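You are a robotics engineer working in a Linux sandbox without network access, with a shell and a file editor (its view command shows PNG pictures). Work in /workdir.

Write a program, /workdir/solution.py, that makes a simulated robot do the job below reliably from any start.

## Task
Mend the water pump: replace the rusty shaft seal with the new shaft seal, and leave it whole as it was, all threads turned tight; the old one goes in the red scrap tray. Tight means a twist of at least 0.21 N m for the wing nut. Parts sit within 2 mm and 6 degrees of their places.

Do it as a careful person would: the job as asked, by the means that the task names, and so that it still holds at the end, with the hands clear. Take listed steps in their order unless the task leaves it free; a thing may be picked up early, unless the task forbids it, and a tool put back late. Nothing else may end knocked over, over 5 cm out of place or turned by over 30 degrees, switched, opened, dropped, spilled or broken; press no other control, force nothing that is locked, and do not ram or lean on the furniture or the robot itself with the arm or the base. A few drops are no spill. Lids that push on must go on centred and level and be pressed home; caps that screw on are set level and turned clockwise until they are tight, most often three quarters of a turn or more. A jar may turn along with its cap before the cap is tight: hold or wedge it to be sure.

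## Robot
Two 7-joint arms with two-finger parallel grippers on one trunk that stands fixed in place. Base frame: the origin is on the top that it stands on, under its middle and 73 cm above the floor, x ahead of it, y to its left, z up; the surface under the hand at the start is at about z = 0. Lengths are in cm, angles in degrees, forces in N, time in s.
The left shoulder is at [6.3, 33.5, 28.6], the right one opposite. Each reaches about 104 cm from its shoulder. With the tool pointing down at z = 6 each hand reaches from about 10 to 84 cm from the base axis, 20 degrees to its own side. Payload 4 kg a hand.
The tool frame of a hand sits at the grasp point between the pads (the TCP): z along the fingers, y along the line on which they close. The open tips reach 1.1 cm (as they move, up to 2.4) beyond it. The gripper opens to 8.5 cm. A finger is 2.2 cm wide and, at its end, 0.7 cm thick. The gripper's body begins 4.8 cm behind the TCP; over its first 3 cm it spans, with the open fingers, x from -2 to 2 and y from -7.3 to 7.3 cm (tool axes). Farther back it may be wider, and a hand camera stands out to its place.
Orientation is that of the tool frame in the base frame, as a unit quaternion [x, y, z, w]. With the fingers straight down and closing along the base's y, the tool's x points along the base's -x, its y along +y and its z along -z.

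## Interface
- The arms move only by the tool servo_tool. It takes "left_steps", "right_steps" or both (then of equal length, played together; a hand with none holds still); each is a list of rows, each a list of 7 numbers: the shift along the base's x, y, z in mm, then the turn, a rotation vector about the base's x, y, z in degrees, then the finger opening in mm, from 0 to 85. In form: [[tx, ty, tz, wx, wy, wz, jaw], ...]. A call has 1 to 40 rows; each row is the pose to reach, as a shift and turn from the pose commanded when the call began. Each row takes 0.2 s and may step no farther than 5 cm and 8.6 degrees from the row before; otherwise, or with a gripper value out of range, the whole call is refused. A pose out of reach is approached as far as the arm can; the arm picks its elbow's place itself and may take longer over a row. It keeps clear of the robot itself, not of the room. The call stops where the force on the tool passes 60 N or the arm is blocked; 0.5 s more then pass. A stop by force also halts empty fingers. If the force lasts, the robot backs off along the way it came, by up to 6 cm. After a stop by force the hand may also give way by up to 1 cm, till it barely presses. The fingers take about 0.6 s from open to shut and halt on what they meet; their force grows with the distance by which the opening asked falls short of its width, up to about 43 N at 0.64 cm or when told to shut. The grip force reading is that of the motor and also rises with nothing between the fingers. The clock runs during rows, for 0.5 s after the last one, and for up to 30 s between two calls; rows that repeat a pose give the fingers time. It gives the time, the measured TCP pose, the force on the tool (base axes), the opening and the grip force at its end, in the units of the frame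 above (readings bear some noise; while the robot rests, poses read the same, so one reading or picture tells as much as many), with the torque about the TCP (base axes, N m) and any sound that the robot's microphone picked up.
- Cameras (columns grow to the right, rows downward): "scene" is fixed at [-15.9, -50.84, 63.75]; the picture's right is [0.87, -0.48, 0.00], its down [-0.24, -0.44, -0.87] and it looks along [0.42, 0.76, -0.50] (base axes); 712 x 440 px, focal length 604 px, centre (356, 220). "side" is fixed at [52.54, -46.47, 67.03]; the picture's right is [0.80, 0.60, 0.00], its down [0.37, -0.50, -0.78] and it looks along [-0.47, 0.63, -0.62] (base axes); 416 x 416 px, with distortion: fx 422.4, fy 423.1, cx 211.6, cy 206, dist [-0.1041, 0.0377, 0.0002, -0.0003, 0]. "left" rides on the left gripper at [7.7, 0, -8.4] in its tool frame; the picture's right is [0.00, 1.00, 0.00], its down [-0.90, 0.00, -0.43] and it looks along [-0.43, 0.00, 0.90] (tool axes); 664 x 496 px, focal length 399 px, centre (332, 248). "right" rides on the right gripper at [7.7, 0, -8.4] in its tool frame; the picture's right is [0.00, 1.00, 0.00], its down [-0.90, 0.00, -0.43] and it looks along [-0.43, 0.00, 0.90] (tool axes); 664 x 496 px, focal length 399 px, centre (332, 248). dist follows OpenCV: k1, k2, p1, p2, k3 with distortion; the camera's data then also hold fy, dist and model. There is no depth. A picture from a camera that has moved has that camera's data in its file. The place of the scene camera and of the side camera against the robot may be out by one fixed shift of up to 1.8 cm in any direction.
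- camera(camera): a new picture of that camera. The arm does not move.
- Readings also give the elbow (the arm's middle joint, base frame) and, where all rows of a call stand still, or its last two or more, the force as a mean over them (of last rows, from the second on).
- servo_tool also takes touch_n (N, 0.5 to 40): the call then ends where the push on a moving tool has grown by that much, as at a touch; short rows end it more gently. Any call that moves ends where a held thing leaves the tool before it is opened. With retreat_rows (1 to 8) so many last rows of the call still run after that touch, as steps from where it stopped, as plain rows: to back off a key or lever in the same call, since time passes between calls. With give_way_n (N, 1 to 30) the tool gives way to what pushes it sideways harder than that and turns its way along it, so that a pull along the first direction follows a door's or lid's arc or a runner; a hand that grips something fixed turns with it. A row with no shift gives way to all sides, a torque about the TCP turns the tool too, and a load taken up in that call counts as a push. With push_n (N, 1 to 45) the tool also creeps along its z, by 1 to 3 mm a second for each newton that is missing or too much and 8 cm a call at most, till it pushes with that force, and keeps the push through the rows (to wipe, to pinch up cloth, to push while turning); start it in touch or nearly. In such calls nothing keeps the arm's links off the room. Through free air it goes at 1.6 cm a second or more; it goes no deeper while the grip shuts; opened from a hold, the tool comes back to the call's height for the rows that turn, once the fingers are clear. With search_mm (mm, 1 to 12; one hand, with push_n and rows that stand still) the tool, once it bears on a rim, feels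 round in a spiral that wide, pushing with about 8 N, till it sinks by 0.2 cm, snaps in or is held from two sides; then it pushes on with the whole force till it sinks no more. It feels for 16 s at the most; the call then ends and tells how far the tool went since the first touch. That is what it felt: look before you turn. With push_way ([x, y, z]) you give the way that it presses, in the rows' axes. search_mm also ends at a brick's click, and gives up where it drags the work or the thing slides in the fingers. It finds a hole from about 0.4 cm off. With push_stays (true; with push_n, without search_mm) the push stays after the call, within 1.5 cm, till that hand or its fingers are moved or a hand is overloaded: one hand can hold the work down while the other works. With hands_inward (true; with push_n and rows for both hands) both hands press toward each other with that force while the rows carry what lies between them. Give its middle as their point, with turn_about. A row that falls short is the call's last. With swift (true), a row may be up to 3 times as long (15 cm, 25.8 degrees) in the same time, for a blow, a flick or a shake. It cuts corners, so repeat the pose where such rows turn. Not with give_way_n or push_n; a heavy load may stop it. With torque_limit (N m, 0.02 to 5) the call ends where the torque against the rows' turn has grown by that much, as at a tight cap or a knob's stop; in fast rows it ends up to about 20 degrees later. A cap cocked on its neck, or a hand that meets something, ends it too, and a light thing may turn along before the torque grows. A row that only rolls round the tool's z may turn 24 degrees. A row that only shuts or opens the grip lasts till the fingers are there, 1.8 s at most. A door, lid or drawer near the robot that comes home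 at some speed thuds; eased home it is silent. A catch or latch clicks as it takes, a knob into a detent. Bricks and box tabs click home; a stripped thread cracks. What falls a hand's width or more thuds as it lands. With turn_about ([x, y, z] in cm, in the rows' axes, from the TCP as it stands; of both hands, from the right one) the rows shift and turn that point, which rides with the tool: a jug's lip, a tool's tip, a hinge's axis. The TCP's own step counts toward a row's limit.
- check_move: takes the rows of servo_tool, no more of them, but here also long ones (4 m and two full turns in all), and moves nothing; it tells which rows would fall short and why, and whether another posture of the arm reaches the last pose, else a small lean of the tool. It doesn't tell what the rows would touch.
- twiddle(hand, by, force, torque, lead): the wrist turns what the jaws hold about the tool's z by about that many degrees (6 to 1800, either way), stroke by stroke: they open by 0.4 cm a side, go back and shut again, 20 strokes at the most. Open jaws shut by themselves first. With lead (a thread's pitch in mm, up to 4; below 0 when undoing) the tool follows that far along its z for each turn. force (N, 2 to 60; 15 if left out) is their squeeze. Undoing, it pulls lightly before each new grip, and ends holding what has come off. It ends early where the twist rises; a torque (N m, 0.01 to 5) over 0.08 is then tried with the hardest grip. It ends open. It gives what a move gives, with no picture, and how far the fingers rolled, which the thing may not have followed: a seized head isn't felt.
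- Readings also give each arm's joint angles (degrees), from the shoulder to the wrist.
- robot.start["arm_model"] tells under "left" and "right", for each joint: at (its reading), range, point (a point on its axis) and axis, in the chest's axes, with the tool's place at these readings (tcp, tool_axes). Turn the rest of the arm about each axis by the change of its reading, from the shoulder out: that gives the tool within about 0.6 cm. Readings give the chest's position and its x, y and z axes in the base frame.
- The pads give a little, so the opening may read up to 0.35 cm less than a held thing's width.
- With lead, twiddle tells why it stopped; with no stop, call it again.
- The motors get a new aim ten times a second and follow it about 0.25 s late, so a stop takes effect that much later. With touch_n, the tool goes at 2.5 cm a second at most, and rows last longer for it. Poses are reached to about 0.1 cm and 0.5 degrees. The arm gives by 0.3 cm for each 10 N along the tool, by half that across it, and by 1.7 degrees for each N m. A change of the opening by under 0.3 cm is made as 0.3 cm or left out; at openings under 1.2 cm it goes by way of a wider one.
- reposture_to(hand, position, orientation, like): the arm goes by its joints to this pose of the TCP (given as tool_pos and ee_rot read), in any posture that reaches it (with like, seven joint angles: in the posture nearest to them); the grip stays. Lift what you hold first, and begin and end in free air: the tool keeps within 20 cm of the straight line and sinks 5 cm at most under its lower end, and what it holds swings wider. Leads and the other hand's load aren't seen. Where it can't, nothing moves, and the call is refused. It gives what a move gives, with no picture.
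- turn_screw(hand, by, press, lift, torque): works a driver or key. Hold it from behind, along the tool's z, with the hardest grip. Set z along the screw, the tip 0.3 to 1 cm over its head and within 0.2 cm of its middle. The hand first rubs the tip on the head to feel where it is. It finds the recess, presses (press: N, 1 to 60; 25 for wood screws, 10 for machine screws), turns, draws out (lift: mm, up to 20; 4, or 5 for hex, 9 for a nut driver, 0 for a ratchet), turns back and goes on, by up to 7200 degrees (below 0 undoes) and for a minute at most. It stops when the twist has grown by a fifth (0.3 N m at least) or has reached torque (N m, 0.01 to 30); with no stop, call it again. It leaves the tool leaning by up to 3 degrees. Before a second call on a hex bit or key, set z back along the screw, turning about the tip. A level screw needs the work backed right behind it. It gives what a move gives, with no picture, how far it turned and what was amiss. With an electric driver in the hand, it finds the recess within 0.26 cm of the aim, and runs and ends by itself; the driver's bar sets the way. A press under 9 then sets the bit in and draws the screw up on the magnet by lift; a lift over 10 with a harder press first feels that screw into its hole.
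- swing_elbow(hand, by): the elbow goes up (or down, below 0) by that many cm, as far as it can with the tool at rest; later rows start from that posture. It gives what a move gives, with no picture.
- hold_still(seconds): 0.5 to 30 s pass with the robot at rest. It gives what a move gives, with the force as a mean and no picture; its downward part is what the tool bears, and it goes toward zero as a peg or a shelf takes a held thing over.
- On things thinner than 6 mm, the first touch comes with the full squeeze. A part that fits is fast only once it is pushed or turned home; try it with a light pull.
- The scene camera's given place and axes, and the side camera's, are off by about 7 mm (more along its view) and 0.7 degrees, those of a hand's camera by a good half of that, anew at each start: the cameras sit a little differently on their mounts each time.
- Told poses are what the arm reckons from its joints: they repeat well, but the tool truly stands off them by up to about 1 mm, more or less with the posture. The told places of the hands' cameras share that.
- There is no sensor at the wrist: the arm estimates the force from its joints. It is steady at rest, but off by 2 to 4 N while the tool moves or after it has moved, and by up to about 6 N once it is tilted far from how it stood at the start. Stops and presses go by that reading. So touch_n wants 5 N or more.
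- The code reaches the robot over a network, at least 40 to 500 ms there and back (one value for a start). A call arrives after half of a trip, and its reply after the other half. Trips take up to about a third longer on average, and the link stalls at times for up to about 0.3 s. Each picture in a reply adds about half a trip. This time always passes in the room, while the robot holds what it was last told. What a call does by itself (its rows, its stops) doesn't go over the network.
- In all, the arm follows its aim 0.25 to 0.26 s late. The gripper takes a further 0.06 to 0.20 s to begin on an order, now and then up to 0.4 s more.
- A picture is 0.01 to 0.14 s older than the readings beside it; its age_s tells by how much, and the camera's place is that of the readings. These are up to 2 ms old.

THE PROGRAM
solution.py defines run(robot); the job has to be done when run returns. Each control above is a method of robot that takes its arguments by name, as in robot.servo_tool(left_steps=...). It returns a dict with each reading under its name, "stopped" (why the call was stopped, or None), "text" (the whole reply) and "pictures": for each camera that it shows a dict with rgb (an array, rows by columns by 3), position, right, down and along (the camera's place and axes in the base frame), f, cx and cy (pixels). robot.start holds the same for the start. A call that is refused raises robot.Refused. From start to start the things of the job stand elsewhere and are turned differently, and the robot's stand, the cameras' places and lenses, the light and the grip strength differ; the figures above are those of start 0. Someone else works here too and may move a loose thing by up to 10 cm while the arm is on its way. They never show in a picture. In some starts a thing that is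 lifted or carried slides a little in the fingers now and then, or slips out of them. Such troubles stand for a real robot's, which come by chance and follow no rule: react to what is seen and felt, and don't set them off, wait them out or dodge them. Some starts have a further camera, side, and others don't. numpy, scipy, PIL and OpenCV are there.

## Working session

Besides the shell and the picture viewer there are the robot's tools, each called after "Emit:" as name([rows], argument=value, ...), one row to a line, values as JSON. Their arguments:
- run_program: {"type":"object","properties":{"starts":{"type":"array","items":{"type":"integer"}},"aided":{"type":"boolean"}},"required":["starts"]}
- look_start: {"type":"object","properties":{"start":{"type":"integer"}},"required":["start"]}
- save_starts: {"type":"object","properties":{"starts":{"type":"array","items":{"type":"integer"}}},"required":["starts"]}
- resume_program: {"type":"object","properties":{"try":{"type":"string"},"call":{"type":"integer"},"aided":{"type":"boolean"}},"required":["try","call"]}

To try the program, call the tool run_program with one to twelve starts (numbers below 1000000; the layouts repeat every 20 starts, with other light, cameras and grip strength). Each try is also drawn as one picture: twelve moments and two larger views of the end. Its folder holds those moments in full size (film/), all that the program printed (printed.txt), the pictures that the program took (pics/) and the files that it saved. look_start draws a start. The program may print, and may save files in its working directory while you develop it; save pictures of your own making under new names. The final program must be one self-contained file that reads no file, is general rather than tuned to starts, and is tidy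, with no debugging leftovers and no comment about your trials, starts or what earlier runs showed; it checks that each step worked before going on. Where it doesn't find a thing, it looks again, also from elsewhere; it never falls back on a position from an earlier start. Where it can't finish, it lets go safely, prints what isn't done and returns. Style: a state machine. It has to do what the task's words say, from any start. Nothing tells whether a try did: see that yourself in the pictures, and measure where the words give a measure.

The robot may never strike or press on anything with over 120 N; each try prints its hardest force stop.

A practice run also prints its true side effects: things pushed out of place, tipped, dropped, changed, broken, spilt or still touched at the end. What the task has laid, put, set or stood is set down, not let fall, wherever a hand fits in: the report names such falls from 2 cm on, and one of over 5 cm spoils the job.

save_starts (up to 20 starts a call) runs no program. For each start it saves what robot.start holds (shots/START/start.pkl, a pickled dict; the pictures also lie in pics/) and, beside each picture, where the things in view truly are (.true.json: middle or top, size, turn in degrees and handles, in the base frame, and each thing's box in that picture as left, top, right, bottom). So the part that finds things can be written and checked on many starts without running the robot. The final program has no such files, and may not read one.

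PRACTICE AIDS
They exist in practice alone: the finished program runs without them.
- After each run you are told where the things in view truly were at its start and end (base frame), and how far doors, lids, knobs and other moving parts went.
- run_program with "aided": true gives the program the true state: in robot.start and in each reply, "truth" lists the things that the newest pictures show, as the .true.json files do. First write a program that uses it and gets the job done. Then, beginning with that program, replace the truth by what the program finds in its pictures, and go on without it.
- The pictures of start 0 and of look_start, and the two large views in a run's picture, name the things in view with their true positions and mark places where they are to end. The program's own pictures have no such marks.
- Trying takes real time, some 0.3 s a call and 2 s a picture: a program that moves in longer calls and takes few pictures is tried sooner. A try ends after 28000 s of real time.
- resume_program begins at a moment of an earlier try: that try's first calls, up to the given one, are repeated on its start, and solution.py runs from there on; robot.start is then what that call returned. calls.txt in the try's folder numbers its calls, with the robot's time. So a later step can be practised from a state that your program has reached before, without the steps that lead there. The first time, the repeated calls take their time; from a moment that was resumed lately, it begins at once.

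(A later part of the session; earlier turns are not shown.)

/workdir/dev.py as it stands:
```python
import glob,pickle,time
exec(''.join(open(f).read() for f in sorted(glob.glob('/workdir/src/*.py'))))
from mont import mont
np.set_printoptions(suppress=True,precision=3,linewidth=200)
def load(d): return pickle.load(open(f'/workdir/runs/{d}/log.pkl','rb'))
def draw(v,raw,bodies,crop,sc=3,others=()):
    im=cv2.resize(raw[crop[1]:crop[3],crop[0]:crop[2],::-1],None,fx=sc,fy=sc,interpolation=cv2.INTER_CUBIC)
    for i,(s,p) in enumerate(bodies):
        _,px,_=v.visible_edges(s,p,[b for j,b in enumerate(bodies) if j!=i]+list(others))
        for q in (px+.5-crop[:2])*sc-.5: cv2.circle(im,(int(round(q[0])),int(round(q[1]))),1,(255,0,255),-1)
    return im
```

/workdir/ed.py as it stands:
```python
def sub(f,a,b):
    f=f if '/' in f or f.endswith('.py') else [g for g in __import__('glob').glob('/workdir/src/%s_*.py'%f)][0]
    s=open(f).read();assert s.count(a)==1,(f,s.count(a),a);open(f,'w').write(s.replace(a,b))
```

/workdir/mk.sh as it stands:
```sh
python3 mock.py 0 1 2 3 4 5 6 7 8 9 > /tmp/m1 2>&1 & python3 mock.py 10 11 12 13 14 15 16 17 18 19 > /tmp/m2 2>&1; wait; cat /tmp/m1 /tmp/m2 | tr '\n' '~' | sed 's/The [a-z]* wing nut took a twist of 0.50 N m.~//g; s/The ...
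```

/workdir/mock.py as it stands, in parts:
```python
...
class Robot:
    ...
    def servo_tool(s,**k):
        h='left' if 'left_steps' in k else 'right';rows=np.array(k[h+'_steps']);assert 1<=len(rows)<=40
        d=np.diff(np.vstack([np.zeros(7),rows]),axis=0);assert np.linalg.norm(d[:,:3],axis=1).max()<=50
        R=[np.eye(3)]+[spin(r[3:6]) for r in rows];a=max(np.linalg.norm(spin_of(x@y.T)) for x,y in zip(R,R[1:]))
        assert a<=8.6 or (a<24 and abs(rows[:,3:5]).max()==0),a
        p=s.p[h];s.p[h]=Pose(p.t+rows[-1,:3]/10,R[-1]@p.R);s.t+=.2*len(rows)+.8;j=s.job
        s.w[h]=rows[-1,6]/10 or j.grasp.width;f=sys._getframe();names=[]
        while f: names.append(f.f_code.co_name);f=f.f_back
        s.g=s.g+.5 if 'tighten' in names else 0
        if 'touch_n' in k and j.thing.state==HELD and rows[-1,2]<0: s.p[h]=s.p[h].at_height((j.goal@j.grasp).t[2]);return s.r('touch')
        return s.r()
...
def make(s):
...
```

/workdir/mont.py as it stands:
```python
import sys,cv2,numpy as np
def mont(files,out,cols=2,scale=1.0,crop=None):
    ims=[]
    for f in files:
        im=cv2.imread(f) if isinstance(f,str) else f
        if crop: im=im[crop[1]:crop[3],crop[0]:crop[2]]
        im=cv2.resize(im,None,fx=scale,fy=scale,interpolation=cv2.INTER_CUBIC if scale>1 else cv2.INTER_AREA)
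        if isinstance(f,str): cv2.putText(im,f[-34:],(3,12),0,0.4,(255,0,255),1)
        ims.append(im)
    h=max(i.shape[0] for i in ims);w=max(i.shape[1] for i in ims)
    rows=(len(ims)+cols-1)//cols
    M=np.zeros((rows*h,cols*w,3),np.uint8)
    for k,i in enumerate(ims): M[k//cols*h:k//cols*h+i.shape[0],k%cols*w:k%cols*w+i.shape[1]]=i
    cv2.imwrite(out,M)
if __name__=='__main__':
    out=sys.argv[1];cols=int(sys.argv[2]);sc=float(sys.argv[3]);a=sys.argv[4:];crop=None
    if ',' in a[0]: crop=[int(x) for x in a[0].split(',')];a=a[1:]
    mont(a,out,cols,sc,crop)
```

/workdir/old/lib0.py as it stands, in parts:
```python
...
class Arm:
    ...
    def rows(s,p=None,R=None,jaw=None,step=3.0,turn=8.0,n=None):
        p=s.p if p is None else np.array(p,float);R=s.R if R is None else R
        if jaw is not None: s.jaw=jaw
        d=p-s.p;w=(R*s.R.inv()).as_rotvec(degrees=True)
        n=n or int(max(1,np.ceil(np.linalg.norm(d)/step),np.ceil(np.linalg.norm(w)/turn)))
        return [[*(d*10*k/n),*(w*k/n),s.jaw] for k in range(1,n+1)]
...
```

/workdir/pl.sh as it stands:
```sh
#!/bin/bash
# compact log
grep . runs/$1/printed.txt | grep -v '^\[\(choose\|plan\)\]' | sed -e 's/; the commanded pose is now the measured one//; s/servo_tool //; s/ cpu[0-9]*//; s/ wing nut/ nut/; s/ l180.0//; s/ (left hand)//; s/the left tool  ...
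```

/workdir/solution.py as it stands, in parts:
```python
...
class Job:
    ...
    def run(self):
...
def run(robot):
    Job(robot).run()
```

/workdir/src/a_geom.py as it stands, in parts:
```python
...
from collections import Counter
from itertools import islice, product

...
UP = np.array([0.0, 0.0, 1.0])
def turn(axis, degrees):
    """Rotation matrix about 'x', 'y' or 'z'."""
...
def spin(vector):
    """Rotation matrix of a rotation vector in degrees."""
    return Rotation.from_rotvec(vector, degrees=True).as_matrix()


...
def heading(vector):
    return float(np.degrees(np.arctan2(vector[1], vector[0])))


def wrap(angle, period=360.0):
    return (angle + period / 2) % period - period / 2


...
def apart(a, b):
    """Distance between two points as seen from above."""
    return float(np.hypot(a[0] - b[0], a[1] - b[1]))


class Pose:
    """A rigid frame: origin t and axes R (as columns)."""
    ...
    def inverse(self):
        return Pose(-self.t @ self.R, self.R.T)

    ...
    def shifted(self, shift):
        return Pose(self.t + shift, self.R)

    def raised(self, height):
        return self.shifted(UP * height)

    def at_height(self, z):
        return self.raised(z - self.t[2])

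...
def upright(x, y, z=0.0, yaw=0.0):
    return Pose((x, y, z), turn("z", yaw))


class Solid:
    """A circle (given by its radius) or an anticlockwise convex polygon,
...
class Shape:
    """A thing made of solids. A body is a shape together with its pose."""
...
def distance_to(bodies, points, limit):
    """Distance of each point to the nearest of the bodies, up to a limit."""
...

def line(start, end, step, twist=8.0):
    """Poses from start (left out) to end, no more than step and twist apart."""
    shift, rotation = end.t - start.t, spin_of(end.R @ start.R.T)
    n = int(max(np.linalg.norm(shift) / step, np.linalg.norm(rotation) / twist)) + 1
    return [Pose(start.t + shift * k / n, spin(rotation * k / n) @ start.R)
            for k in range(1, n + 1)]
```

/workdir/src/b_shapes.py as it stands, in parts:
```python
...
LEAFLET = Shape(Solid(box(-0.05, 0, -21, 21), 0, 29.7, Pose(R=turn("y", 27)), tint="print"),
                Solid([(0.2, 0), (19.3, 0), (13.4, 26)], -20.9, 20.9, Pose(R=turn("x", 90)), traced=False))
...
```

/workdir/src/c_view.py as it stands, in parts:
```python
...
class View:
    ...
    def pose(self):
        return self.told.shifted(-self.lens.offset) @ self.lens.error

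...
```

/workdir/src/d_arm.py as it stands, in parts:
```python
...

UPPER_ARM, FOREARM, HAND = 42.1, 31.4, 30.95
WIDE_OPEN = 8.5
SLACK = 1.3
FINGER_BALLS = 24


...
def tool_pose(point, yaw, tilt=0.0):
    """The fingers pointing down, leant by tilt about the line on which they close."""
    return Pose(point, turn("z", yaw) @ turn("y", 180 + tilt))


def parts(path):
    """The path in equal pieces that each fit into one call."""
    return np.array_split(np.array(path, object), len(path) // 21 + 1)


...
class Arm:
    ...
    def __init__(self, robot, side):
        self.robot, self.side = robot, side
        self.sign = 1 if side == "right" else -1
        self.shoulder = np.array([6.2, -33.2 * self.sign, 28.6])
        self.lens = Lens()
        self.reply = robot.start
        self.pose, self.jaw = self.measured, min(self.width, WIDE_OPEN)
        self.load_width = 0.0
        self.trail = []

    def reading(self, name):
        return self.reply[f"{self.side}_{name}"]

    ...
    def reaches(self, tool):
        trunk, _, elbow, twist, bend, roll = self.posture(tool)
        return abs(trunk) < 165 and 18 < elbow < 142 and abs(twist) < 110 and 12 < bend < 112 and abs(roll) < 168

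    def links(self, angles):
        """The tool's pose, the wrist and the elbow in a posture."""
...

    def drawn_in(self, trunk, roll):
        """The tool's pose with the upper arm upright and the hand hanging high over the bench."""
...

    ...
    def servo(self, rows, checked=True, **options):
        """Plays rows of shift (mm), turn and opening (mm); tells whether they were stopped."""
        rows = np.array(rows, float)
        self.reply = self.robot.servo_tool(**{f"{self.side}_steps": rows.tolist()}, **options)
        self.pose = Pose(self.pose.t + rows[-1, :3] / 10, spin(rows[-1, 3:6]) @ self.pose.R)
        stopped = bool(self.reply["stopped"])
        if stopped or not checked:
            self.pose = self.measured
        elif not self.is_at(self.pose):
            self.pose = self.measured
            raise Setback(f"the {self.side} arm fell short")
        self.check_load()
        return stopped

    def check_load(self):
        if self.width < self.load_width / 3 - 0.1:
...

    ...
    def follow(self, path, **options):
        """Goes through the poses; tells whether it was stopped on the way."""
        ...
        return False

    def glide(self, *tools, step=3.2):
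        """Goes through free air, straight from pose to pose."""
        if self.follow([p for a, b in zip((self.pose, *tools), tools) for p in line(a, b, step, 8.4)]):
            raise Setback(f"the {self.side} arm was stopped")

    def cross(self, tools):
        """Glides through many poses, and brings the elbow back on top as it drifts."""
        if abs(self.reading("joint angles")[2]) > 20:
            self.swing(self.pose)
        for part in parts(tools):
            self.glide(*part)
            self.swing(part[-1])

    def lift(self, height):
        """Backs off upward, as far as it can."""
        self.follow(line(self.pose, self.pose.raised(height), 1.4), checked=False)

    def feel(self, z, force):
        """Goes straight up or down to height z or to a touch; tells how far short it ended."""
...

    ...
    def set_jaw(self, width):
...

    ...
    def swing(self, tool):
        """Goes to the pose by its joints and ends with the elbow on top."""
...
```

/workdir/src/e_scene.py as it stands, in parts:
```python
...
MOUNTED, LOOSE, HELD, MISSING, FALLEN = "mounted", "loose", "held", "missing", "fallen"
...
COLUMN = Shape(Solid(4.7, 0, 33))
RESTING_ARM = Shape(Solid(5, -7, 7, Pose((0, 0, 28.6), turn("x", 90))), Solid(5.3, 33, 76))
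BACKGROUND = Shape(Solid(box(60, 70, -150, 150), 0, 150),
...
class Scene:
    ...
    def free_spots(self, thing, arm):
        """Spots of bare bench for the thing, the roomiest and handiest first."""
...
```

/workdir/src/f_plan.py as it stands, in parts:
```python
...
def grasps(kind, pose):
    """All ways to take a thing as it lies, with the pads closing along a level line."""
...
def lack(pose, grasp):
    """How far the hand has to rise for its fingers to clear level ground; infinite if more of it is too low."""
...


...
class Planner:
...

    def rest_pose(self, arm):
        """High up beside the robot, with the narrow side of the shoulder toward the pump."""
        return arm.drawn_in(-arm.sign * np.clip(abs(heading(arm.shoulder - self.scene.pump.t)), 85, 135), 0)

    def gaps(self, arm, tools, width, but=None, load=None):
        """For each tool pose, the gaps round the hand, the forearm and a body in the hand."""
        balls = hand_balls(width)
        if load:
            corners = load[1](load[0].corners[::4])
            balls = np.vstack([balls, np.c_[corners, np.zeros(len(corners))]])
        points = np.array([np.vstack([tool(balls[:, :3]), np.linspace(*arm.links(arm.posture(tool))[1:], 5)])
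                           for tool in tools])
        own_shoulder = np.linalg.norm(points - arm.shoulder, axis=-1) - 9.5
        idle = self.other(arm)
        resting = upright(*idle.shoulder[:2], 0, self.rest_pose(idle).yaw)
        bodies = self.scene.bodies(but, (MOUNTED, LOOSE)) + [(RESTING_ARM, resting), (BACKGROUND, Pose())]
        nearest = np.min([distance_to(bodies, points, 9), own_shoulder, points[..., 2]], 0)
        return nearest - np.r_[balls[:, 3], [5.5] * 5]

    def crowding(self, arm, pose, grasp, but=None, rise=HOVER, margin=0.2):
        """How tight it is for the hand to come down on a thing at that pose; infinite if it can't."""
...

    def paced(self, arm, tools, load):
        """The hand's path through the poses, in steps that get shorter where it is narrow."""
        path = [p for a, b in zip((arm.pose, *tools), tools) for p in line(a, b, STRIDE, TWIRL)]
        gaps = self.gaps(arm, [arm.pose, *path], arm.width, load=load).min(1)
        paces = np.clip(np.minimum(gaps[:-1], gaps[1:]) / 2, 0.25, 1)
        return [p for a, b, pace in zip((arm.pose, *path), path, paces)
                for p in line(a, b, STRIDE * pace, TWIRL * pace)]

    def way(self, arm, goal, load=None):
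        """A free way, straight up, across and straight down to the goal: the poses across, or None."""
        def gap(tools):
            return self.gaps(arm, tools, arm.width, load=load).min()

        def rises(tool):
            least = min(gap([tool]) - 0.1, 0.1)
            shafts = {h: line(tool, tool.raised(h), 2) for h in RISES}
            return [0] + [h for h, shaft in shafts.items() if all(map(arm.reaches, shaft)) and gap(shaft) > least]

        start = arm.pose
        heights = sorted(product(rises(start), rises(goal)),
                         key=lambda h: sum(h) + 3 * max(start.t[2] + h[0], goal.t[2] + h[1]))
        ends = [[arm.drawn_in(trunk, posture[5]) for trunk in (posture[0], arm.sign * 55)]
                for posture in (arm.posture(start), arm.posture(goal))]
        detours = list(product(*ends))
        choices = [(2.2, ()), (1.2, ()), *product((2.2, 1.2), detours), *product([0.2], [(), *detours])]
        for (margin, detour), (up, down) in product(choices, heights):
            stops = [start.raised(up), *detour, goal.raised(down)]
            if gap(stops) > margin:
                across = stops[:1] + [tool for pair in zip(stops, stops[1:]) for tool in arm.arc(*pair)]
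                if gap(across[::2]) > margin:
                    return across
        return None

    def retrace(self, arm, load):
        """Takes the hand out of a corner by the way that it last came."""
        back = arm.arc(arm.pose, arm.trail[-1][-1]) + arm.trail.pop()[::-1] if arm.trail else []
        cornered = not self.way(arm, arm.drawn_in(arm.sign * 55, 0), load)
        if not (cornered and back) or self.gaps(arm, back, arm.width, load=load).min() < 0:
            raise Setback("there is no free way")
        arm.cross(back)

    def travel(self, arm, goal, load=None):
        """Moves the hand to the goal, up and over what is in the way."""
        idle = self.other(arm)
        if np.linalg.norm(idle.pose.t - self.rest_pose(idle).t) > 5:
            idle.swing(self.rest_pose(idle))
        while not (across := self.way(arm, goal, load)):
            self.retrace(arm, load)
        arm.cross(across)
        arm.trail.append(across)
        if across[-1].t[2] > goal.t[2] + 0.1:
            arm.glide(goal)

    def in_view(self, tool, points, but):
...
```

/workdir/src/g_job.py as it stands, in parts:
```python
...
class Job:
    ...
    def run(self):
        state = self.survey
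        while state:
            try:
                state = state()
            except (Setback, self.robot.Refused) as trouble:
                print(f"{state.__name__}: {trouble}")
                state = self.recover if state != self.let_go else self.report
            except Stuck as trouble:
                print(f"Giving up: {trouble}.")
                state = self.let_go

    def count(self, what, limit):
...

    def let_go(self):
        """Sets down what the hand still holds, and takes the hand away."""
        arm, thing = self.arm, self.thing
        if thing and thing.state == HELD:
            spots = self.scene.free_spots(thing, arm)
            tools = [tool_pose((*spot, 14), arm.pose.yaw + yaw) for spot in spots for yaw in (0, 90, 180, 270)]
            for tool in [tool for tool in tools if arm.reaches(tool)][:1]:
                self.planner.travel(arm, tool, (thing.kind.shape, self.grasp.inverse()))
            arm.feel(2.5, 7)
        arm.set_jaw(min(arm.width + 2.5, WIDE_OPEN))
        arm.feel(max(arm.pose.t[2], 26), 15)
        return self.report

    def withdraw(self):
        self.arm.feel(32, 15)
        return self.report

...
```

```bash
cd /workdir && python3 - <<'E'
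from ed import sub
sub('a','''    return [Pose(start.t + shift * k / n, spin(rotation * k / n) @ start.R)
            for k in range(1, n + 1)]
''','''    return [Pose(start.t + shift * k / n, spin(rotation * k / n) @ start.R)
            for k in range(1, n + 1)]


def lines(poses, step, twist=8.4):
    """The same through several poses."""
    return [pose for start, end in zip(poses, poses[1:]) for pose in line(start, end, step, twist)]
''')
sub('a','def line(start, end, step, twist=8.0):','def line(start, end, step, twist=8.4):')
sub('d','''    def glide(self, *tools, step=3.2):''','''    def glide(self, *tools, step=STRIDE):''')
sub('d','''self.follow([p for a, b in zip((self.pose, *tools), tools) for p in line(a, b, step, 8.4)]):''','''self.follow(lines((self.pose, *tools), step)):''')
sub('d','''SLACK = 1.3
''','''SLACK = 1.3
STRIDE = 3.2
''')
sub('d','''        if abs(self.reading("joint angles")[2]) > 20:
            self.swing(self.pose)
        for part in parts(tools):
            self.glide(*part)
            self.swing(part[-1])
''','''        self.right_elbow()
        for part in parts(tools):
            self.glide(*part)
            self.right_elbow()

    def right_elbow(self):
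        if abs(self.reading("joint angles")[2]) > 5:
            self.swing(self.pose)
''')
s=open('src/d_arm.py').read().replace('right_elbow','raise_elbow');open('src/d_arm.py','w').write(s)
sub('f','''        path = [p for a, b in zip((arm.pose, *tools), tools) for p in line(a, b, STRIDE, TWIRL)]
        gaps = self.gaps(arm, [arm.pose, *path], arm.width, load=load).min(1)
        paces = np.clip(np.minimum(gaps[:-1], gaps[1:]) / 2, 0.25, 1)
        return [p for a, b, pace in zip((arm.pose, *path), path, paces)
                for p in line(a, b, STRIDE * pace, TWIRL * pace)]
''','''        path = [arm.pose, *lines((arm.pose, *tools), STRIDE)]
        gaps = self.gaps(arm, path, arm.width, load=load).min(1)
        paces = np.clip(np.minimum(gaps[:-1], gaps[1:]) / 2, 0.3, 1)
        return [tool for start, end, pace in zip(path, path[1:], paces)
                for tool in line(start, end, STRIDE * pace, 8.4 * pace)]
''')
sub('f','''                if gap(across[::2]) > margin:
''','''                if gap(across[::2]) > margin and gap(lines(across, 0.6 + margin, 4 * margin + 2)) > 0.8 * margin:
''')
sub('f','*product([0.2], [(), *detours])]','*product([0.5], [(), *detours])]')
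sub('f','''        arm.cross(back)
''','''        arm.cross(self.paced(arm, back, load))
''')
sub('f','''        arm.cross(across)
''','''        arm.cross(self.paced(arm, across, load))
''')
sub('f','''            arm.glide(goal)
''','''            arm.glide(*self.paced(arm, [goal], load))
''')
E
bash mk.sh | cut -c1-22,58-; (python3 mc.py 0:30 > /tmp/c1 & python3 mc.py 30:60 > /tmp/c2; wait; cat /tmp/c1 /tmp/c2 | grep -v ' ok .*cpu[0-9]* $' | cut -c1-330)
```

```text
0 [24. -7.] [28.1  5.7OK    rus>t(l 24,16 y110 t5) new>p(l 24,-7 y92 t0)  t821 cpu10
1 [24. -7.] [31.9  9.5OK    rus>t(l 14,12 y90 t5) new>p(l 24,-7 y92 t0)  t817 cpu10
2 [ 29. -12.] [12.9 -2] OK    rus>t(l 33,19 y-43 t0) new>p(l 29,-12 y58 t0)  t811 cpu7
3 [29. -2.] [ 23.5 -17] OK    rus>t(l 24,18 y118 t5) new>p(l 29,-2 y120 t0)  t812 cpu10
4 [24. -7.] [30.5  4. OK    rus>t(l 15,10 y90 t5) new>p(l 24,-7 y-125 t0)  t820 cpu11
5 [ 24. -12.] [29.1 -1] OK    rus>t(l 18,17 y110 t10) new>p(l 24,-12 y-118 t0)  t823 cpu13
6 [ 19. -17.] [ 14.9 -])] approach: there is no free way
approach: there is no 
approach: there is no 
approach: there is no 
approach: there is no 
approach: there is no 
approach: there is no 
approach: there is no 
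Giving up: could not b
Not done: the new seals not on the pump; the cover is not on the pump; the first wing nut is not on the pump; the second wing nut is not on the pump.
    rus>t(l 17,3 y75 t
7 [ 19. -17.] [  4.  -])] OK    rus>t(l 13,11 y98 t5) new>p(l 19,-17 y68 t0)  t821 cpu6
8 [24. -7.] [27.   6.3OK    rus>t(l 11,14 y110 t10) new>p(l 24,-7 y100 t0)  t818 cpu8
9 [ 29. -12.] [16.  10] OK    rus>t(l 34,9 y118 t0) new>p(l 29,-12 y122 t5)  t809 cpu4
10 [29. -7.] [33.6  7. OK    rus>t(l 14,10 y162 t5) new>p(l 29,-7 y-130 t0)  t810 cpu11
11 [ 29. -12.] [ 27.2 .])] OK    rus>t(l 17,12 y170 t5) new>p(l 29,-12 y120 t0)  t822 cpu10
12 [ 24. -17.] [ 33.1 .])] OK    rus>t(l 24,4 y118 t0) new>p(l 24,-17 y112 t0)  t818 cpu7
13 [ 24. -12.] [ 25.2 .])] OK    rus>t(l 21,7 y98 t0) new>p(l 24,-12 y60 t0)  t819 cpu6
14 [24. -7.] [31.7  8. OK    rus>t(l 35,22 y-42 t0) new>p(l 24,-7 y-122 t0)  t806 cpu6
15 [ 29. -17.] [ 29.5 .])] OK    rus>t(l 23,9 y118 t0) new>p(l 29,-17 y60 t0)  t828 cpu7
16 [ 29. -12.] [37.9 -)] OK    rus>t(l 30,10 y118 t0) new>p(l 29,-12 y128 t0)  t808 cpu7
17 [ 29. -12.] [ 14.3 .])] OK    rus>t(l 30,12 y118 t0) new>p(l 29,-12 y60 t0)  t824 cpu7
18 [ 29. -17.] [18.2 -)] OK    rus>t(l 30,12 y-78 t0) new>p(l 29,-17 y-90 t0)  t803 cpu6
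19 [ 19. -12.] [  6.  .])] OK    rus>t(l 30,12 y-57 t0) new>p(l 19,-12 y-115 t0)  t823 cpu7
Still running in the background as job /tmp/bash_jobs.1000/dc566ff59d03 (pid 7073).
```

```bash
cd /workdir && kill -- -7073; cat /tmp/c1 /tmp/c2 | grep -v ' ok .*cpu[0-9]* $' | cut -c1-300; wc -l /tmp/c1 /tmp/c2; cat > t16.py <<'E'
from mock import *
j=make(int(sys.argv[1]));sc=j.scene;th=sc.new_seal;P=j.planner
for t in (*sc.nuts,sc.cover,sc.impeller,sc.old_seal): t.state=MISSING
for arm in j.arms:
    arm.pose=arm.drawn_in(arm.sign*55,0);j.robot.w[arm.side]=3.9;arm.reply=j.robot.r();R=[]
    for g in grasps(th.kind,th.pose):
        if g.awkwardness>50: continue
        c=P.crowding(arm,th.pose,g)
        if np.isfinite(c):
            tool=th.pose@g;G=P.gaps(arm,[tool.raised(h) for h in range(0,22,2)],g.opening)
            R.append((G.min(),'y%.0f t%.0f a%.0f c%.1f'%(wrap(tool.yaw),180-tool.lean,g.awkwardness,c),G.min(1).round(1),G.argmin(1)))
    print(arm.side,len(R))
    seen=set()
    for r in sorted(R,key=lambda r:-r[0]):
        k=r[1].split(' a')[0]
        if k not in seen and len(seen)<7: seen.add(k);print('  ',*r[1:])
E
python3 t16.py 6
```

```text
0 FAIL cover l180 at [9. 6.] (pump-15+13)  cpu55 {'Giving up: could not carry the cover.': 1, 'let_go: there is no free way': 1}
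16 ok impeller l180 at [ 32. -20.] (pump+3-8) >o(l 32,-34 y48 t52) >b(l 38,28 y-84 t50) >p(l 29,-12 y-22 t0) cpu36 {'approach: there is no free way': 1}
30 FAIL nut l92 at [22. -4.] (pump-7+3)  cpu23 {'Giving up: no hand can get at the first wing nut.': 1}
45 ok cover l137 at [  8. -15.] (pump-16-3) >b(l 21,38 y-71 t82) >b(l 34,36 y-165 t20) >p(l 24,-12 y135 t0) cpu18 {'approach: there is no free way': 1}
49 ok nut l92 at [ 19. -18.] (pump-10-6) >b(l 7,-13 y-39 t51) >p(l 29,-18 y22 t0) cpu6 {'approach: there is no free way': 1}
  24 /tmp/c1
  30 /tmp/c2
  54 total
left 4
   y-98 t0 a21 c21.2 [0.3 0.3 0.3 0.3 0.3 0.3 0.3 0.3 0.3 0.3 0.3] [41 41 41 41 41 41 41 41 41 41 41]
   y-105 t0 a21 c21.5 [0.2 0.2 0.2 0.2 0.2 0.2 0.2 0.2 0.2 0.2 0.2] [41 41 41 41 41 41 41 47 41 46 41]
right 0
```

```bash
cd /workdir && for d in $(ls runs | grep -E '_start(6|26|46)$'); do echo $d; bash pl.sh $d 130 | grep -E '^\[(take|carry)\].*new seal' | head -4; done; python3 - <<'E'
import json,numpy as np
L=json.load(open('/workdir/layouts.json'))
for s in range(20):
    T=L[str(s)];c=T['pump cover']['centre'];p=np.array([round(c[0]+1.2),c[1]]);q=np.array(T.get('new shaft seal',{'centre':[0,0]})['centre'][:2]);print(s,(q-p).round(1),np.linalg.norm(q-p).round(1),np.linalg.norm(q-[6,-33]).round(1),np.linalg.norm(q).round(1),end=' | ')
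E
```

```text
005_start6
014_start6
020_start26
[take] #192 t508 left new seal pump (23.46 -25.66 15.89 y-180.0 l165.0) w3.88
[take] #243 t663 right new seal bench (15.49 -26.41 8.10 y127.1 l130.0) w3.84
[carry] #247 t669 right new seal bench (15.62 -26.51 5.30 y127.1 l130.0) w2.55
[carry] #251 t698 right new seal bench (11.73 -26.34 36.19 y172.4 l135.3) w2.55
020_start6
[take] #187 t493 left new seal pump (23.50 -25.62 15.89 y-180.0 l165.0) w3.87
[take] #213 t558 left new seal bench (14.85 -26.10 8.10 y-97.3) w3.93
[carry] #217 t565 left new seal bench (14.82 -26.10 5.30 y-98.1) w2.55
[take] #230 t589 left new seal pump (-2.02 -21.97 7.61 y-112.6) w3.85
021_start6
022_start46
023_start46
[take] #209 t592 left new seal pump (14.91 -25.57 7.97 y-98.5) w3.92
[carry] #213 t599 left new seal pump (14.91 -25.57 5.17 y-100.1) w2.56
024_start46
0 [ 4.1 12.7] 13.3 44.6 28.7 | 1 [ 7.9 16.5] 18.3 49.8 33.3 | 2 [-16.1   9.3] 18.6 31.1 13.2 | 3 [ -5.5 -15.7] 16.6 23.2 29.4 | 4 [ 6.5 11. ] 12.8 44.4 30.8 | 5 [ 5.1 10.9] 12.0 39.4 29.1 | 6 [-4.1 -8.6] 9.5 11.6 29.6 | 7 [-15.    0.9] 15.0 17.0 16.6 | 8 [ 3.  13.3] 13.6 44.6 27.7 | 9 [-13.   22.6] 26.1 44.7 19.2 | 10 [ 4.6 14.5] 15.2 49.0 34.4 | 11 [ -1.8 -15. ] 15.1 22.0 38.3 | 12 [  9.1 -11.4] 14.6 27.5 43.6 | 13 [  1.2 -13.6] 13.7 20.6 35.9 | 14 [ 7.7 15. ] 16.9 48.4 32.7 | 15 [  0.5 -12.5] 12.5 23.8 41.7 | 16 [8.9 5.6] 10.5 41.5 38.4 | 17 [-14.7  -2.8] 15.0 20.0 20.6 | 18 [-10.8  10.6] 15.1 29.3 19.3 | 19 [-13.   -4.3] 13.7 16.7 17.4 | 
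```

```bash
cd /workdir && ls runs/020_start6/film shots | tr '\n' ' '; python3 mont.py v/a.png 4 0.55 $(for s in 0 1 2 3 4 5 6 7 8 9 10 11; do ls shots/$s/pics/*scene.png; done)
```

```text
runs/020_start6/film: 00_0s.png 01_58s.png 02_88s.png 03_140s.png 04_205s.png 05_262s.png 06_370s.png 07_459s.png 08_642s.png 09_882s.png 10_984s.png 11_1111s.png  shots: 0 1 10 11 12 13 14 15 16 17 18 19 2 3 4 5 6 7 8 9 
```

View /workdir/v/a.png

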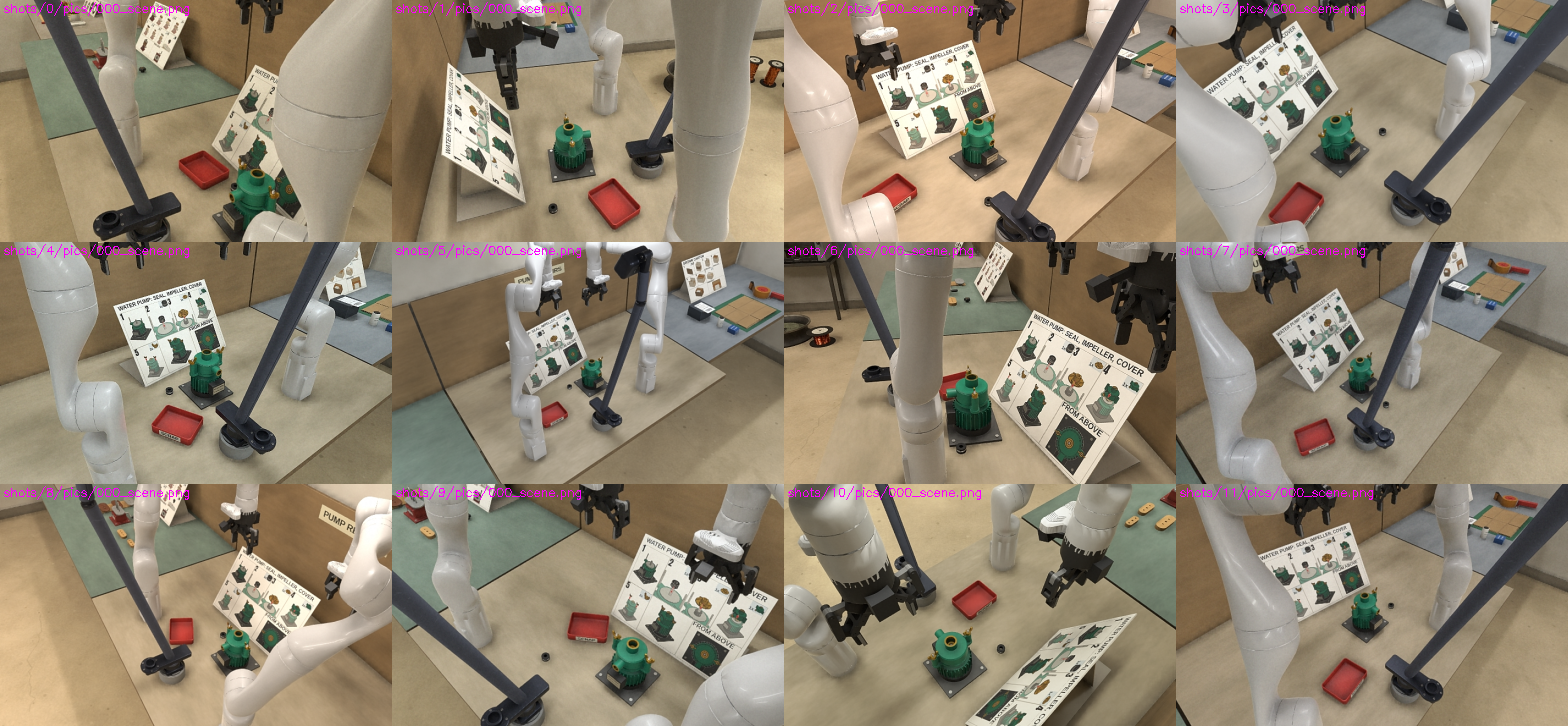

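View /workdir/runs/020_start6/film.png

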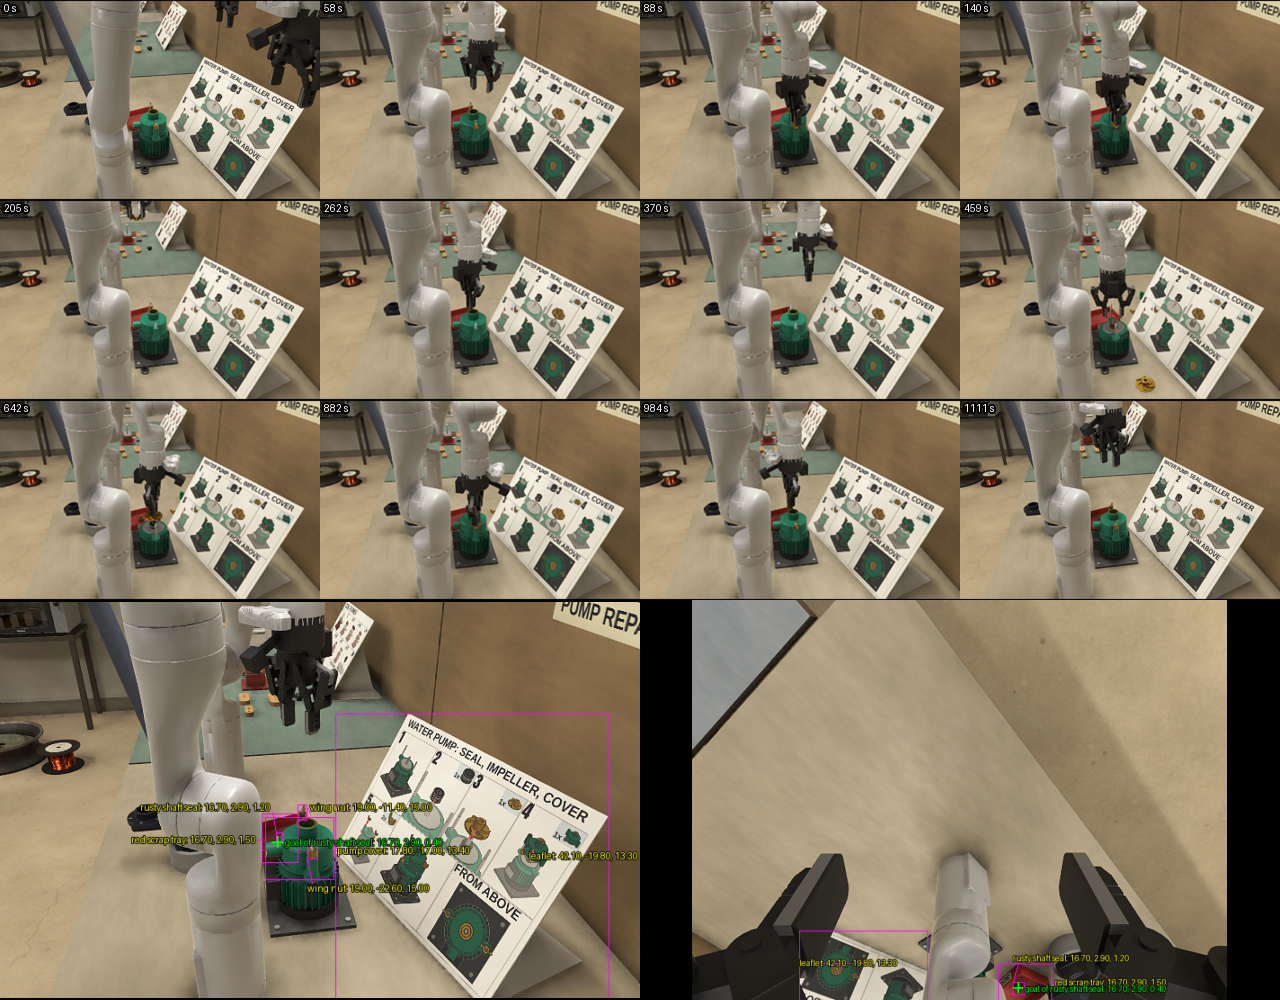

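```bash
cd /workdir && python3 - <<'E'
from ed import sub
s=open('src/f_plan.py').read()
a=s.index('    def paced(self');b=s.index('    def way(self')
s=s[:a]+s[b:]
open('src/f_plan.py','w').write(s)
sub('f','''    def retrace(self, arm, load):''','''    def steer(self, arm, tools, load):
        """Takes the hand through the poses; where it is narrow, slowly and by feel."""
        path = lines((arm.pose, *tools), STRIDE)
        gaps = self.gaps(arm, [arm.pose, *path], arm.width, load=load).min(1)
        for narrow, steps in groupby(range(len(path)), lambda i: gaps[i:i + 2].min() < 1.4):
            stretch = [path[i] for i in steps]
            for part in parts(lines((arm.pose, *stretch), 1.6, 4.2) if narrow else stretch):
                arm.glide(*part, **({"touch_n": 15} if narrow else {}))
                arm.raise_elbow()

    def retrace(self, arm, load):''')
sub('f','''arm.cross(self.paced(arm, back, load))''','''self.steer(arm, back, load)''')
sub('f','''arm.cross(self.paced(arm, across, load))''','''self.steer(arm, across, load)''')
sub('f','''arm.glide(*self.paced(arm, [goal], load))''','''self.steer(arm, [goal], load)''')
sub('f','''        while not (across''','''        arm.raise_elbow()
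        while not (across''')
sub('f','*product([0.5], [(), *detours])]','*product([0.2], [(), *detours])]')
sub('a','import islice, product','import groupby, islice, product')
s=open('src/d_arm.py').read()
a=s.index('    def cross(self');b=s.index('    def lift(self')
s=s[:a]+s[b:]+'''    def raise_elbow(self):
        """Brings the elbow back on top if it has drifted aside."""
        if abs(self.reading("joint angles")[2]) > 5:
            self.swing(self.pose)


'''
s=s.replace('''        self.check_load()


    def raise_elbow''','''        self.check_load()

    def raise_elbow''')
open('src/d_arm.py','w').write(s)
sub('d','def glide(self, *tools, step=STRIDE):','def glide(self, *tools, step=STRIDE, **options):')
sub('d','self.follow(lines((self.pose, *tools), step)):','self.follow(lines((self.pose, *tools), step), **options):')
sub('f','''    def rest_pose(self, arm):
        """High up beside the robot, with the narrow side of the shoulder toward the pump."""
        return arm.drawn_in(-arm.sign * np.clip(abs(heading(arm.shoulder - self.scene.pump.t)), 85, 135), 0)
''','''    def rest_heading(self, arm):
        return -arm.sign * np.clip(abs(heading(arm.shoulder - self.scene.pump.t)), 85, 135)

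    def rest_pose(self, arm):
        """High up beside the robot, with the arm leaning away from the pump."""
        return arm.links((self.rest_heading(arm), REST_LEAN, 85 - REST_LEAN, 0, 95, 0))[0]
''')
sub('f','self.rest_pose(idle).yaw)','self.rest_heading(idle))')
sub('e','''RESTING_ARM = Shape(Solid(5, -7, 7, Pose((0, 0, 28.6), turn("x", 90))), Solid(5.3, 33, 76))''','''REST_LEAN = 25.0
RESTING_ARM = Shape(Solid(5, -7, 7, Pose(UP * SHOULDER_HEIGHT, turn("x", 90))),
                    Solid(5.3, 4, 47, Pose(UP * SHOULDER_HEIGHT, turn("y", REST_LEAN))))''')
sub('d','UPPER_ARM, FOREARM, HAND = 42.1, 31.4, 30.95','SHOULDER_HEIGHT, UPPER_ARM, FOREARM, HAND = 28.6, 42.1, 31.4, 30.95')
sub('d','-33.2 * self.sign, 28.6]','-33.2 * self.sign, SHOULDER_HEIGHT]')
s=open('src/g_job.py').read()
a=s.index('    def let_go(self');b=s.index('    def withdraw(self')
s=s[:a]+'''    def give_up(self):
        """Brings what the hand still holds over the bare bench."""
        arm, thing = self.arm, self.thing
        if thing and thing.state == HELD:
            spots = self.scene.free_spots(thing, arm)
            tools = [tool_pose((*spot, 18), arm.pose.yaw + yaw) for spot in spots for yaw in (0, 90, 180, 270)]
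            for tool in islice(filter(arm.reaches, tools), 1):
                self.planner.travel(arm, tool, (thing.kind.shape, self.grasp.inverse()))
        return self.let_go

    def let_go(self):
        """Lowers what the hand still holds till it touches, and opens the fingers."""
        arm = self.arm
        if self.thing and self.thing.state == HELD:
            arm.follow(line(arm.pose, arm.pose.at_height(2), 0.5), checked=False, touch_n=7)
        arm.set_jaw(min(arm.width + 2.5, WIDE_OPEN))
        return self.withdraw

'''+s[b:]
open('src/g_job.py','w').write(s)
sub('g','''        self.arm.feel(32, 15)
''','''        self.arm.feel(max(self.arm.pose.t[2], 30), 15)
''')
sub('g','''        state = self.survey
        while state:''','''        state = self.survey
        last_steps = {self.give_up: self.let_go, self.let_go: self.withdraw, self.withdraw: self.report}
        while state:''')
sub('g','''state = self.recover if state != self.let_go else self.report''','''state = last_steps.get(state, self.recover)''')
sub('g','''                state = self.let_go
''','''                state = self.give_up
''')
sub('mock.py',"if 'touch_n' in k and j.thing.state==HELD and rows[-1,2]<0:","if 'touch_n' in k and 'steer' not in names and j.thing.state==HELD and rows[-1,2]<0:")
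E
python3 t16.py 6; bash mk.sh | sed 's/\[(.*)\] //' | cut -c1-150
```

```text
left 4
   y-98 t0 a21 c20.5 [0.3 0.8 1.  1.3 1.4 1.4 0.7 0.4 0.6 0.4 0.9] [32 24 20 20 31 31 47 47 46 46 46]
   y-105 t0 a21 c20.7 [0.3 0.6 1.4 1.4 1.4 1.4 0.5 0.2 0.4 0.2 0.8] [52 50 46 46 46 46 47 47 46 46 46]
right 0
0 [24. -7.] [28.1  5.7] OK    rus>t(l 24,16 y110 t5) new>p(l 24,-7 y92 t0)  t820 cpu8
1 [24. -7.] [31.9  9.5] OK    rus>t(l 14,12 y90 t5) new>p(l 24,-7 y92 t0)  t815 cpu7
2 [ 29. -12.] [12.9 -2.7] OK    rus>t(l 33,19 y-43 t0) new>p(l 29,-12 y58 t0)  t809 cpu4
3 [29. -2.] [ 23.5 -17.7] OK    rus>t(l 24,18 y118 t5) new>p(l 29,-2 y120 t0)  t811 cpu7
4 [24. -7.] [30.5  4. ] OK    rus>t(l 15,10 y90 t5) new>p(l 24,-7 y-125 t0)  t818 cpu7
5 [ 24. -12.] [29.1 -1.1] OK    rus>t(l 18,17 y110 t10) new>p(l 24,-12 y-118 t0)  t822 cpu8
6 [ 19. -17.] [ 14.9 -25.6] OK    rus>t(l 17,3 y75 t0) new>b(l 40,10 y-118 t0) new>p(l 19,-17 y-117 t0)  t889 cpu13
7 [ 19. -17.] [  4.  -16.1] OK    rus>t(l 13,11 y98 t5) new>p(l 19,-17 y68 t0)  t818 cpu7
8 [24. -7.] [27.   6.3] OK    rus>t(l 11,14 y110 t10) new>p(l 24,-7 y100 t0)  t822 cpu8
9 [ 29. -12.] [16.  10.6] OK    rus>t(l 34,9 y118 t0) new>p(l 29,-12 y122 t5)  t808 cpu4
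10 [29. -7.] [33.6  7.5] OK    rus>t(l 14,10 y162 t5) new>p(l 29,-7 y-130 t0)  t809 cpu8
11 [ 29. -12.] [ 27.2 -27. ] OK    rus>t(l 17,12 y170 t5) new>p(l 29,-12 y120 t0)  t821 cpu7
12 [ 24. -17.] [ 33.1 -28.4] OK    rus>t(l 24,4 y118 t0) new>p(l 24,-17 y112 t0)  t817 cpu5
13 [ 24. -12.] [ 25.2 -25.6] OK    rus>t(l 21,7 y98 t0) new>p(l 24,-12 y60 t0)  t818 cpu4
14 [24. -7.] [31.7  8. ] OK    rus>t(l 35,22 y-42 t0) new>p(l 24,-7 y-122 t0)  t805 cpu4
15 [ 29. -17.] [ 29.5 -29.5] OK    rus>t(l 23,9 y118 t0) new>p(l 29,-17 y60 t0)  t828 cpu5
16 [ 29. -12.] [37.9 -6.4] OK    rus>t(l 30,10 y118 t0) new>p(l 29,-12 y128 t0)  t806 cpu4
17 [ 29. -12.] [ 14.3 -14.8] OK    rus>t(l 30,12 y118 t0) new>p(l 29,-12 y60 t0)  t823 cpu4
18 [ 29. -17.] [18.2 -6.4] OK    rus>t(l 30,12 y-78 t0) new>p(l 29,-17 y-90 t0)  t802 cpu4
19 [ 19. -12.] [  6.  -16.3] OK    rus>t(l 30,12 y-57 t0) new>p(l 19,-12 y-115 t0)  t822 cpu4
```

```bash
cd /workdir && cat > t17.py <<'E'
"""feasibility map of the new seal round the pump"""
from mock import *
s=int(sys.argv[1]);j=make(s);sc=j.scene;th=sc.new_seal;P=j.planner
for t in (*sc.nuts,sc.cover,sc.impeller,sc.old_seal,sc.tray): t.state=MISSING
G=sorted(grasps(th.kind,upright(0,0)),key=lambda g:g.awkwardness)
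G=[g for g in G if lack(upright(0,0),g)<.05]
def quick(arm,pose):
    for lo in range(0,len(G),400):
        gs=[g for g in G[lo:lo+400] if arm.reaches(pose@g)]
        if gs:
            gp=P.gaps(arm,[pose@g for g in gs],gs[0].opening)
            for g,x in zip(gs,gp):
                if x.min()>.08 and x[24:].min()>.2 and np.isfinite(P.crowding(arm,pose,g)): return g
pts=[(x,y) for x in (-8.6,-6.5,-4.1,-2,0,3,6,8.6) for y in (-8.6,-10.5,8.6)]+[(x,y) for x in (-8.6,8.6) for y in (-5,0,5)]
o=[]
for p in pts:
    q=sc.pump((*p,0))
    if apart(q,(6,-33))<10.5 or apart(q,(0,0))<12 or distance_to([(LEAFLET,sc.leaflet)],q[None]+UP,9)[0]<3: continue
    th.pose=upright(*q[:2]);r=None
    for arm in j.arms:
        g=quick(arm,th.pose)
        if g: r='%s%.0f'%(arm.side[0],g.awkwardness);break
    o.append('%s:%s'%(p,r))
print(s,sc.pump.t[:2],' '.join(o).replace(', ',','))
E
(python3 t17.py 6; python3 t17.py 12;python3 t17.py 16) > /tmp/a1 & (python3 t17.py 19; python3 t17.py 0; python3 t17.py 7) > /tmp/a2; wait; cat /tmp/a1 /tmp/a2
```

```text
6 [ 19. -17.] (-8.6,8.6):l0 (-6.5,8.6):l0 (-4.1,-8.6):l17 (-4.1,8.6):l9 (-2,-8.6):r54 (-2,-10.5):l0 (-2,8.6):l10 (0,-8.6):l15 (0,-10.5):l0 (0,8.6):l15 (3,-8.6):l10 (3,-10.5):l0 (3,8.6):l10 (6,-8.6):l0 (6,-10.5):l0 (6,8.6):l0 (8.6,-8.6):l0 (8.6,-10.5):l0 (-8.6,-5):l14 (-8.6,0):None (-8.6,5):l10 (8.6,-5):l0 (8.6,0):l7
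12 [ 24. -17.] (-8.6,-8.6):l0 (-8.6,-10.5):l0 (-8.6,8.6):l0 (-6.5,-8.6):l0 (-6.5,-10.5):l0 (-6.5,8.6):l0 (-4.1,-8.6):l9 (-4.1,-10.5):l0 (-4.1,8.6):l9 (-2,-8.6):l10 (-2,-10.5):l0 (-2,8.6):l10 (0,-8.6):l15 (0,-10.5):l0 (0,8.6):l15 (3,-8.6):l10 (3,-10.5):l0 (3,8.6):l10 (6,-8.6):l0 (6,-10.5):l0 (6,8.6):l0 (8.6,-8.6):l0 (8.6,-10.5):l0 (8.6,8.6):l0 (-8.6,-5):l10 (-8.6,0):None (-8.6,5):l10 (8.6,-5):l0 (8.6,0):l5 (8.6,5):l0
16 [ 29. -12.] (-8.6,-8.6):l0 (-8.6,-10.5):l0 (-8.6,8.6):l0 (-6.5,-8.6):l0 (-6.5,-10.5):l0 (-6.5,8.6):l0 (-4.1,-8.6):l9 (-4.1,-10.5):l0 (-4.1,8.6):l9 (-2,-8.6):l10 (-2,-10.5):l0 (-2,8.6):l10 (0,-8.6):l15 (0,-10.5):l0 (0,8.6):l15 (3,-8.6):l10 (3,-10.5):l0 (3,8.6):l10 (6,-8.6):l0 (6,-10.5):l0 (6,8.6):l0 (8.6,-8.6):l0 (8.6,-10.5):l0 (8.6,8.6):l0 (-8.6,-5):l10 (-8.6,0):None (-8.6,5):l10 (8.6,-5):l0 (8.6,0):l5 (8.6,5):l0
19 [ 19. -12.] (-8.6,-8.6):l0 (-8.6,-10.5):l0 (-6.5,-8.6):l0 (-6.5,-10.5):l0 (-6.5,8.6):l4 (-4.1,-8.6):l9 (-4.1,-10.5):l0 (-4.1,8.6):l9 (-2,-8.6):l10 (-2,-10.5):l0 (-2,8.6):l12 (0,-8.6):l15 (0,-10.5):l0 (0,8.6):l15 (3,-8.6):l10 (3,-10.5):l0 (3,8.6):l10 (6,-8.6):l0 (6,-10.5):l0 (6,8.6):l0 (8.6,-8.6):l0 (8.6,-10.5):l0 (8.6,8.6):l0 (-8.6,-5):l10 (-8.6,0):None (-8.6,5):None (8.6,-5):l0 (8.6,0):l5 (8.6,5):l0
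0 [24. -7.] (-8.6,-8.6):l0 (-8.6,-10.5):l0 (-8.6,8.6):l0 (-6.5,-8.6):l0 (-6.5,-10.5):l0 (-6.5,8.6):l0 (-4.1,-8.6):l9 (-4.1,-10.5):l0 (-4.1,8.6):l12 (-2,-8.6):l10 (-2,-10.5):l0 (-2,8.6):l12 (0,-8.6):l15 (0,-10.5):l0 (0,8.6):l15 (3,-8.6):l10 (3,-10.5):l0 (3,8.6):l10 (6,-8.6):l0 (6,-10.5):l0 (6,8.6):l0 (-8.6,-5):l10 (-8.6,0):None (-8.6,5):l10
7 [ 19. -17.] (-8.6,8.6):l0 (-6.5,8.6):l0 (-4.1,-8.6):l17 (-4.1,8.6):l9 (-2,-8.6):r54 (-2,-10.5):l0 (-2,8.6):l10 (0,-8.6):l15 (0,-10.5):l0 (0,8.6):l15 (3,-8.6):l10 (3,-10.5):l0 (3,8.6):l10 (6,-8.6):l0 (6,-10.5):l0 (6,8.6):l0 (8.6,-8.6):l0 (8.6,-10.5):l0 (8.6,8.6):l0 (-8.6,-5):l14 (-8.6,0):None (-8.6,5):l10 (8.6,-5):l0 (8.6,0):l5 (8.6,5):l0
```

```bash
cd /workdir && cat > t18.py <<'E'
from mock import *
import io,contextlib
for dx,dy in eval(sys.argv[1]):
    j=make(6);sc=j.scene;sc.new_seal.pose=sc.new_seal.pose.shifted((dx,dy,0));o=io.StringIO();t=time.time()
    with contextlib.redirect_stdout(o): j.run()
    print(dx,dy,[x for x in j.trace if x[:3]=='new'],dict(Counter(l[:40] for l in o.getvalue().split('\n') if l and 'twist' not in l)),'cpu%.0f'%(time.time()-t),flush=True)
E
timeout 550 python3 t18.py '[(.25,0),(0,.25),(.25,.25),(-.25,.25)]' > /tmp/a1 & timeout 550 python3 t18.py '[(-.25,0),(0,-.25),(-.25,-.25),(.25,-.25)]' > /tmp/a2; wait; cat /tmp/a1 /tmp/a2
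```

```text
0.25 0 [] {'Giving up: no hand can get at the new se': 1, 'Not done: the new seal is not on the pum': 1} cpu16
0 0.25 ['new>b(l 40,10 y-118 t0)', 'new>p(l 19,-17 y-117 t0)'] {'The pump is mended.': 1} cpu16
0.25 0.25 [] {'Giving up: no hand can get at the new se': 1, 'Not done: the new seal is not on the pum': 1} cpu14
-0.25 0.25 ['new>p(l 19,-17 y-98 t0)'] {'The pump is mended.': 1} cpu7
-0.25 0 ['new>p(l 19,-17 y-98 t0)'] {'The pump is mended.': 1} cpu9
0 -0.25 ['new>p(l 19,-17 y-98 t0)'] {'The pump is mended.': 1} cpu8
-0.25 -0.25 ['new>p(l 19,-17 y-98 t0)'] {'The pump is mended.': 1} cpu6
0.25 -0.25 ['new>b(r 30,6 y-132 t41)', 'new>p(l 19,-17 y50 t0)'] {'The pump is mended.': 1} cpu22
```

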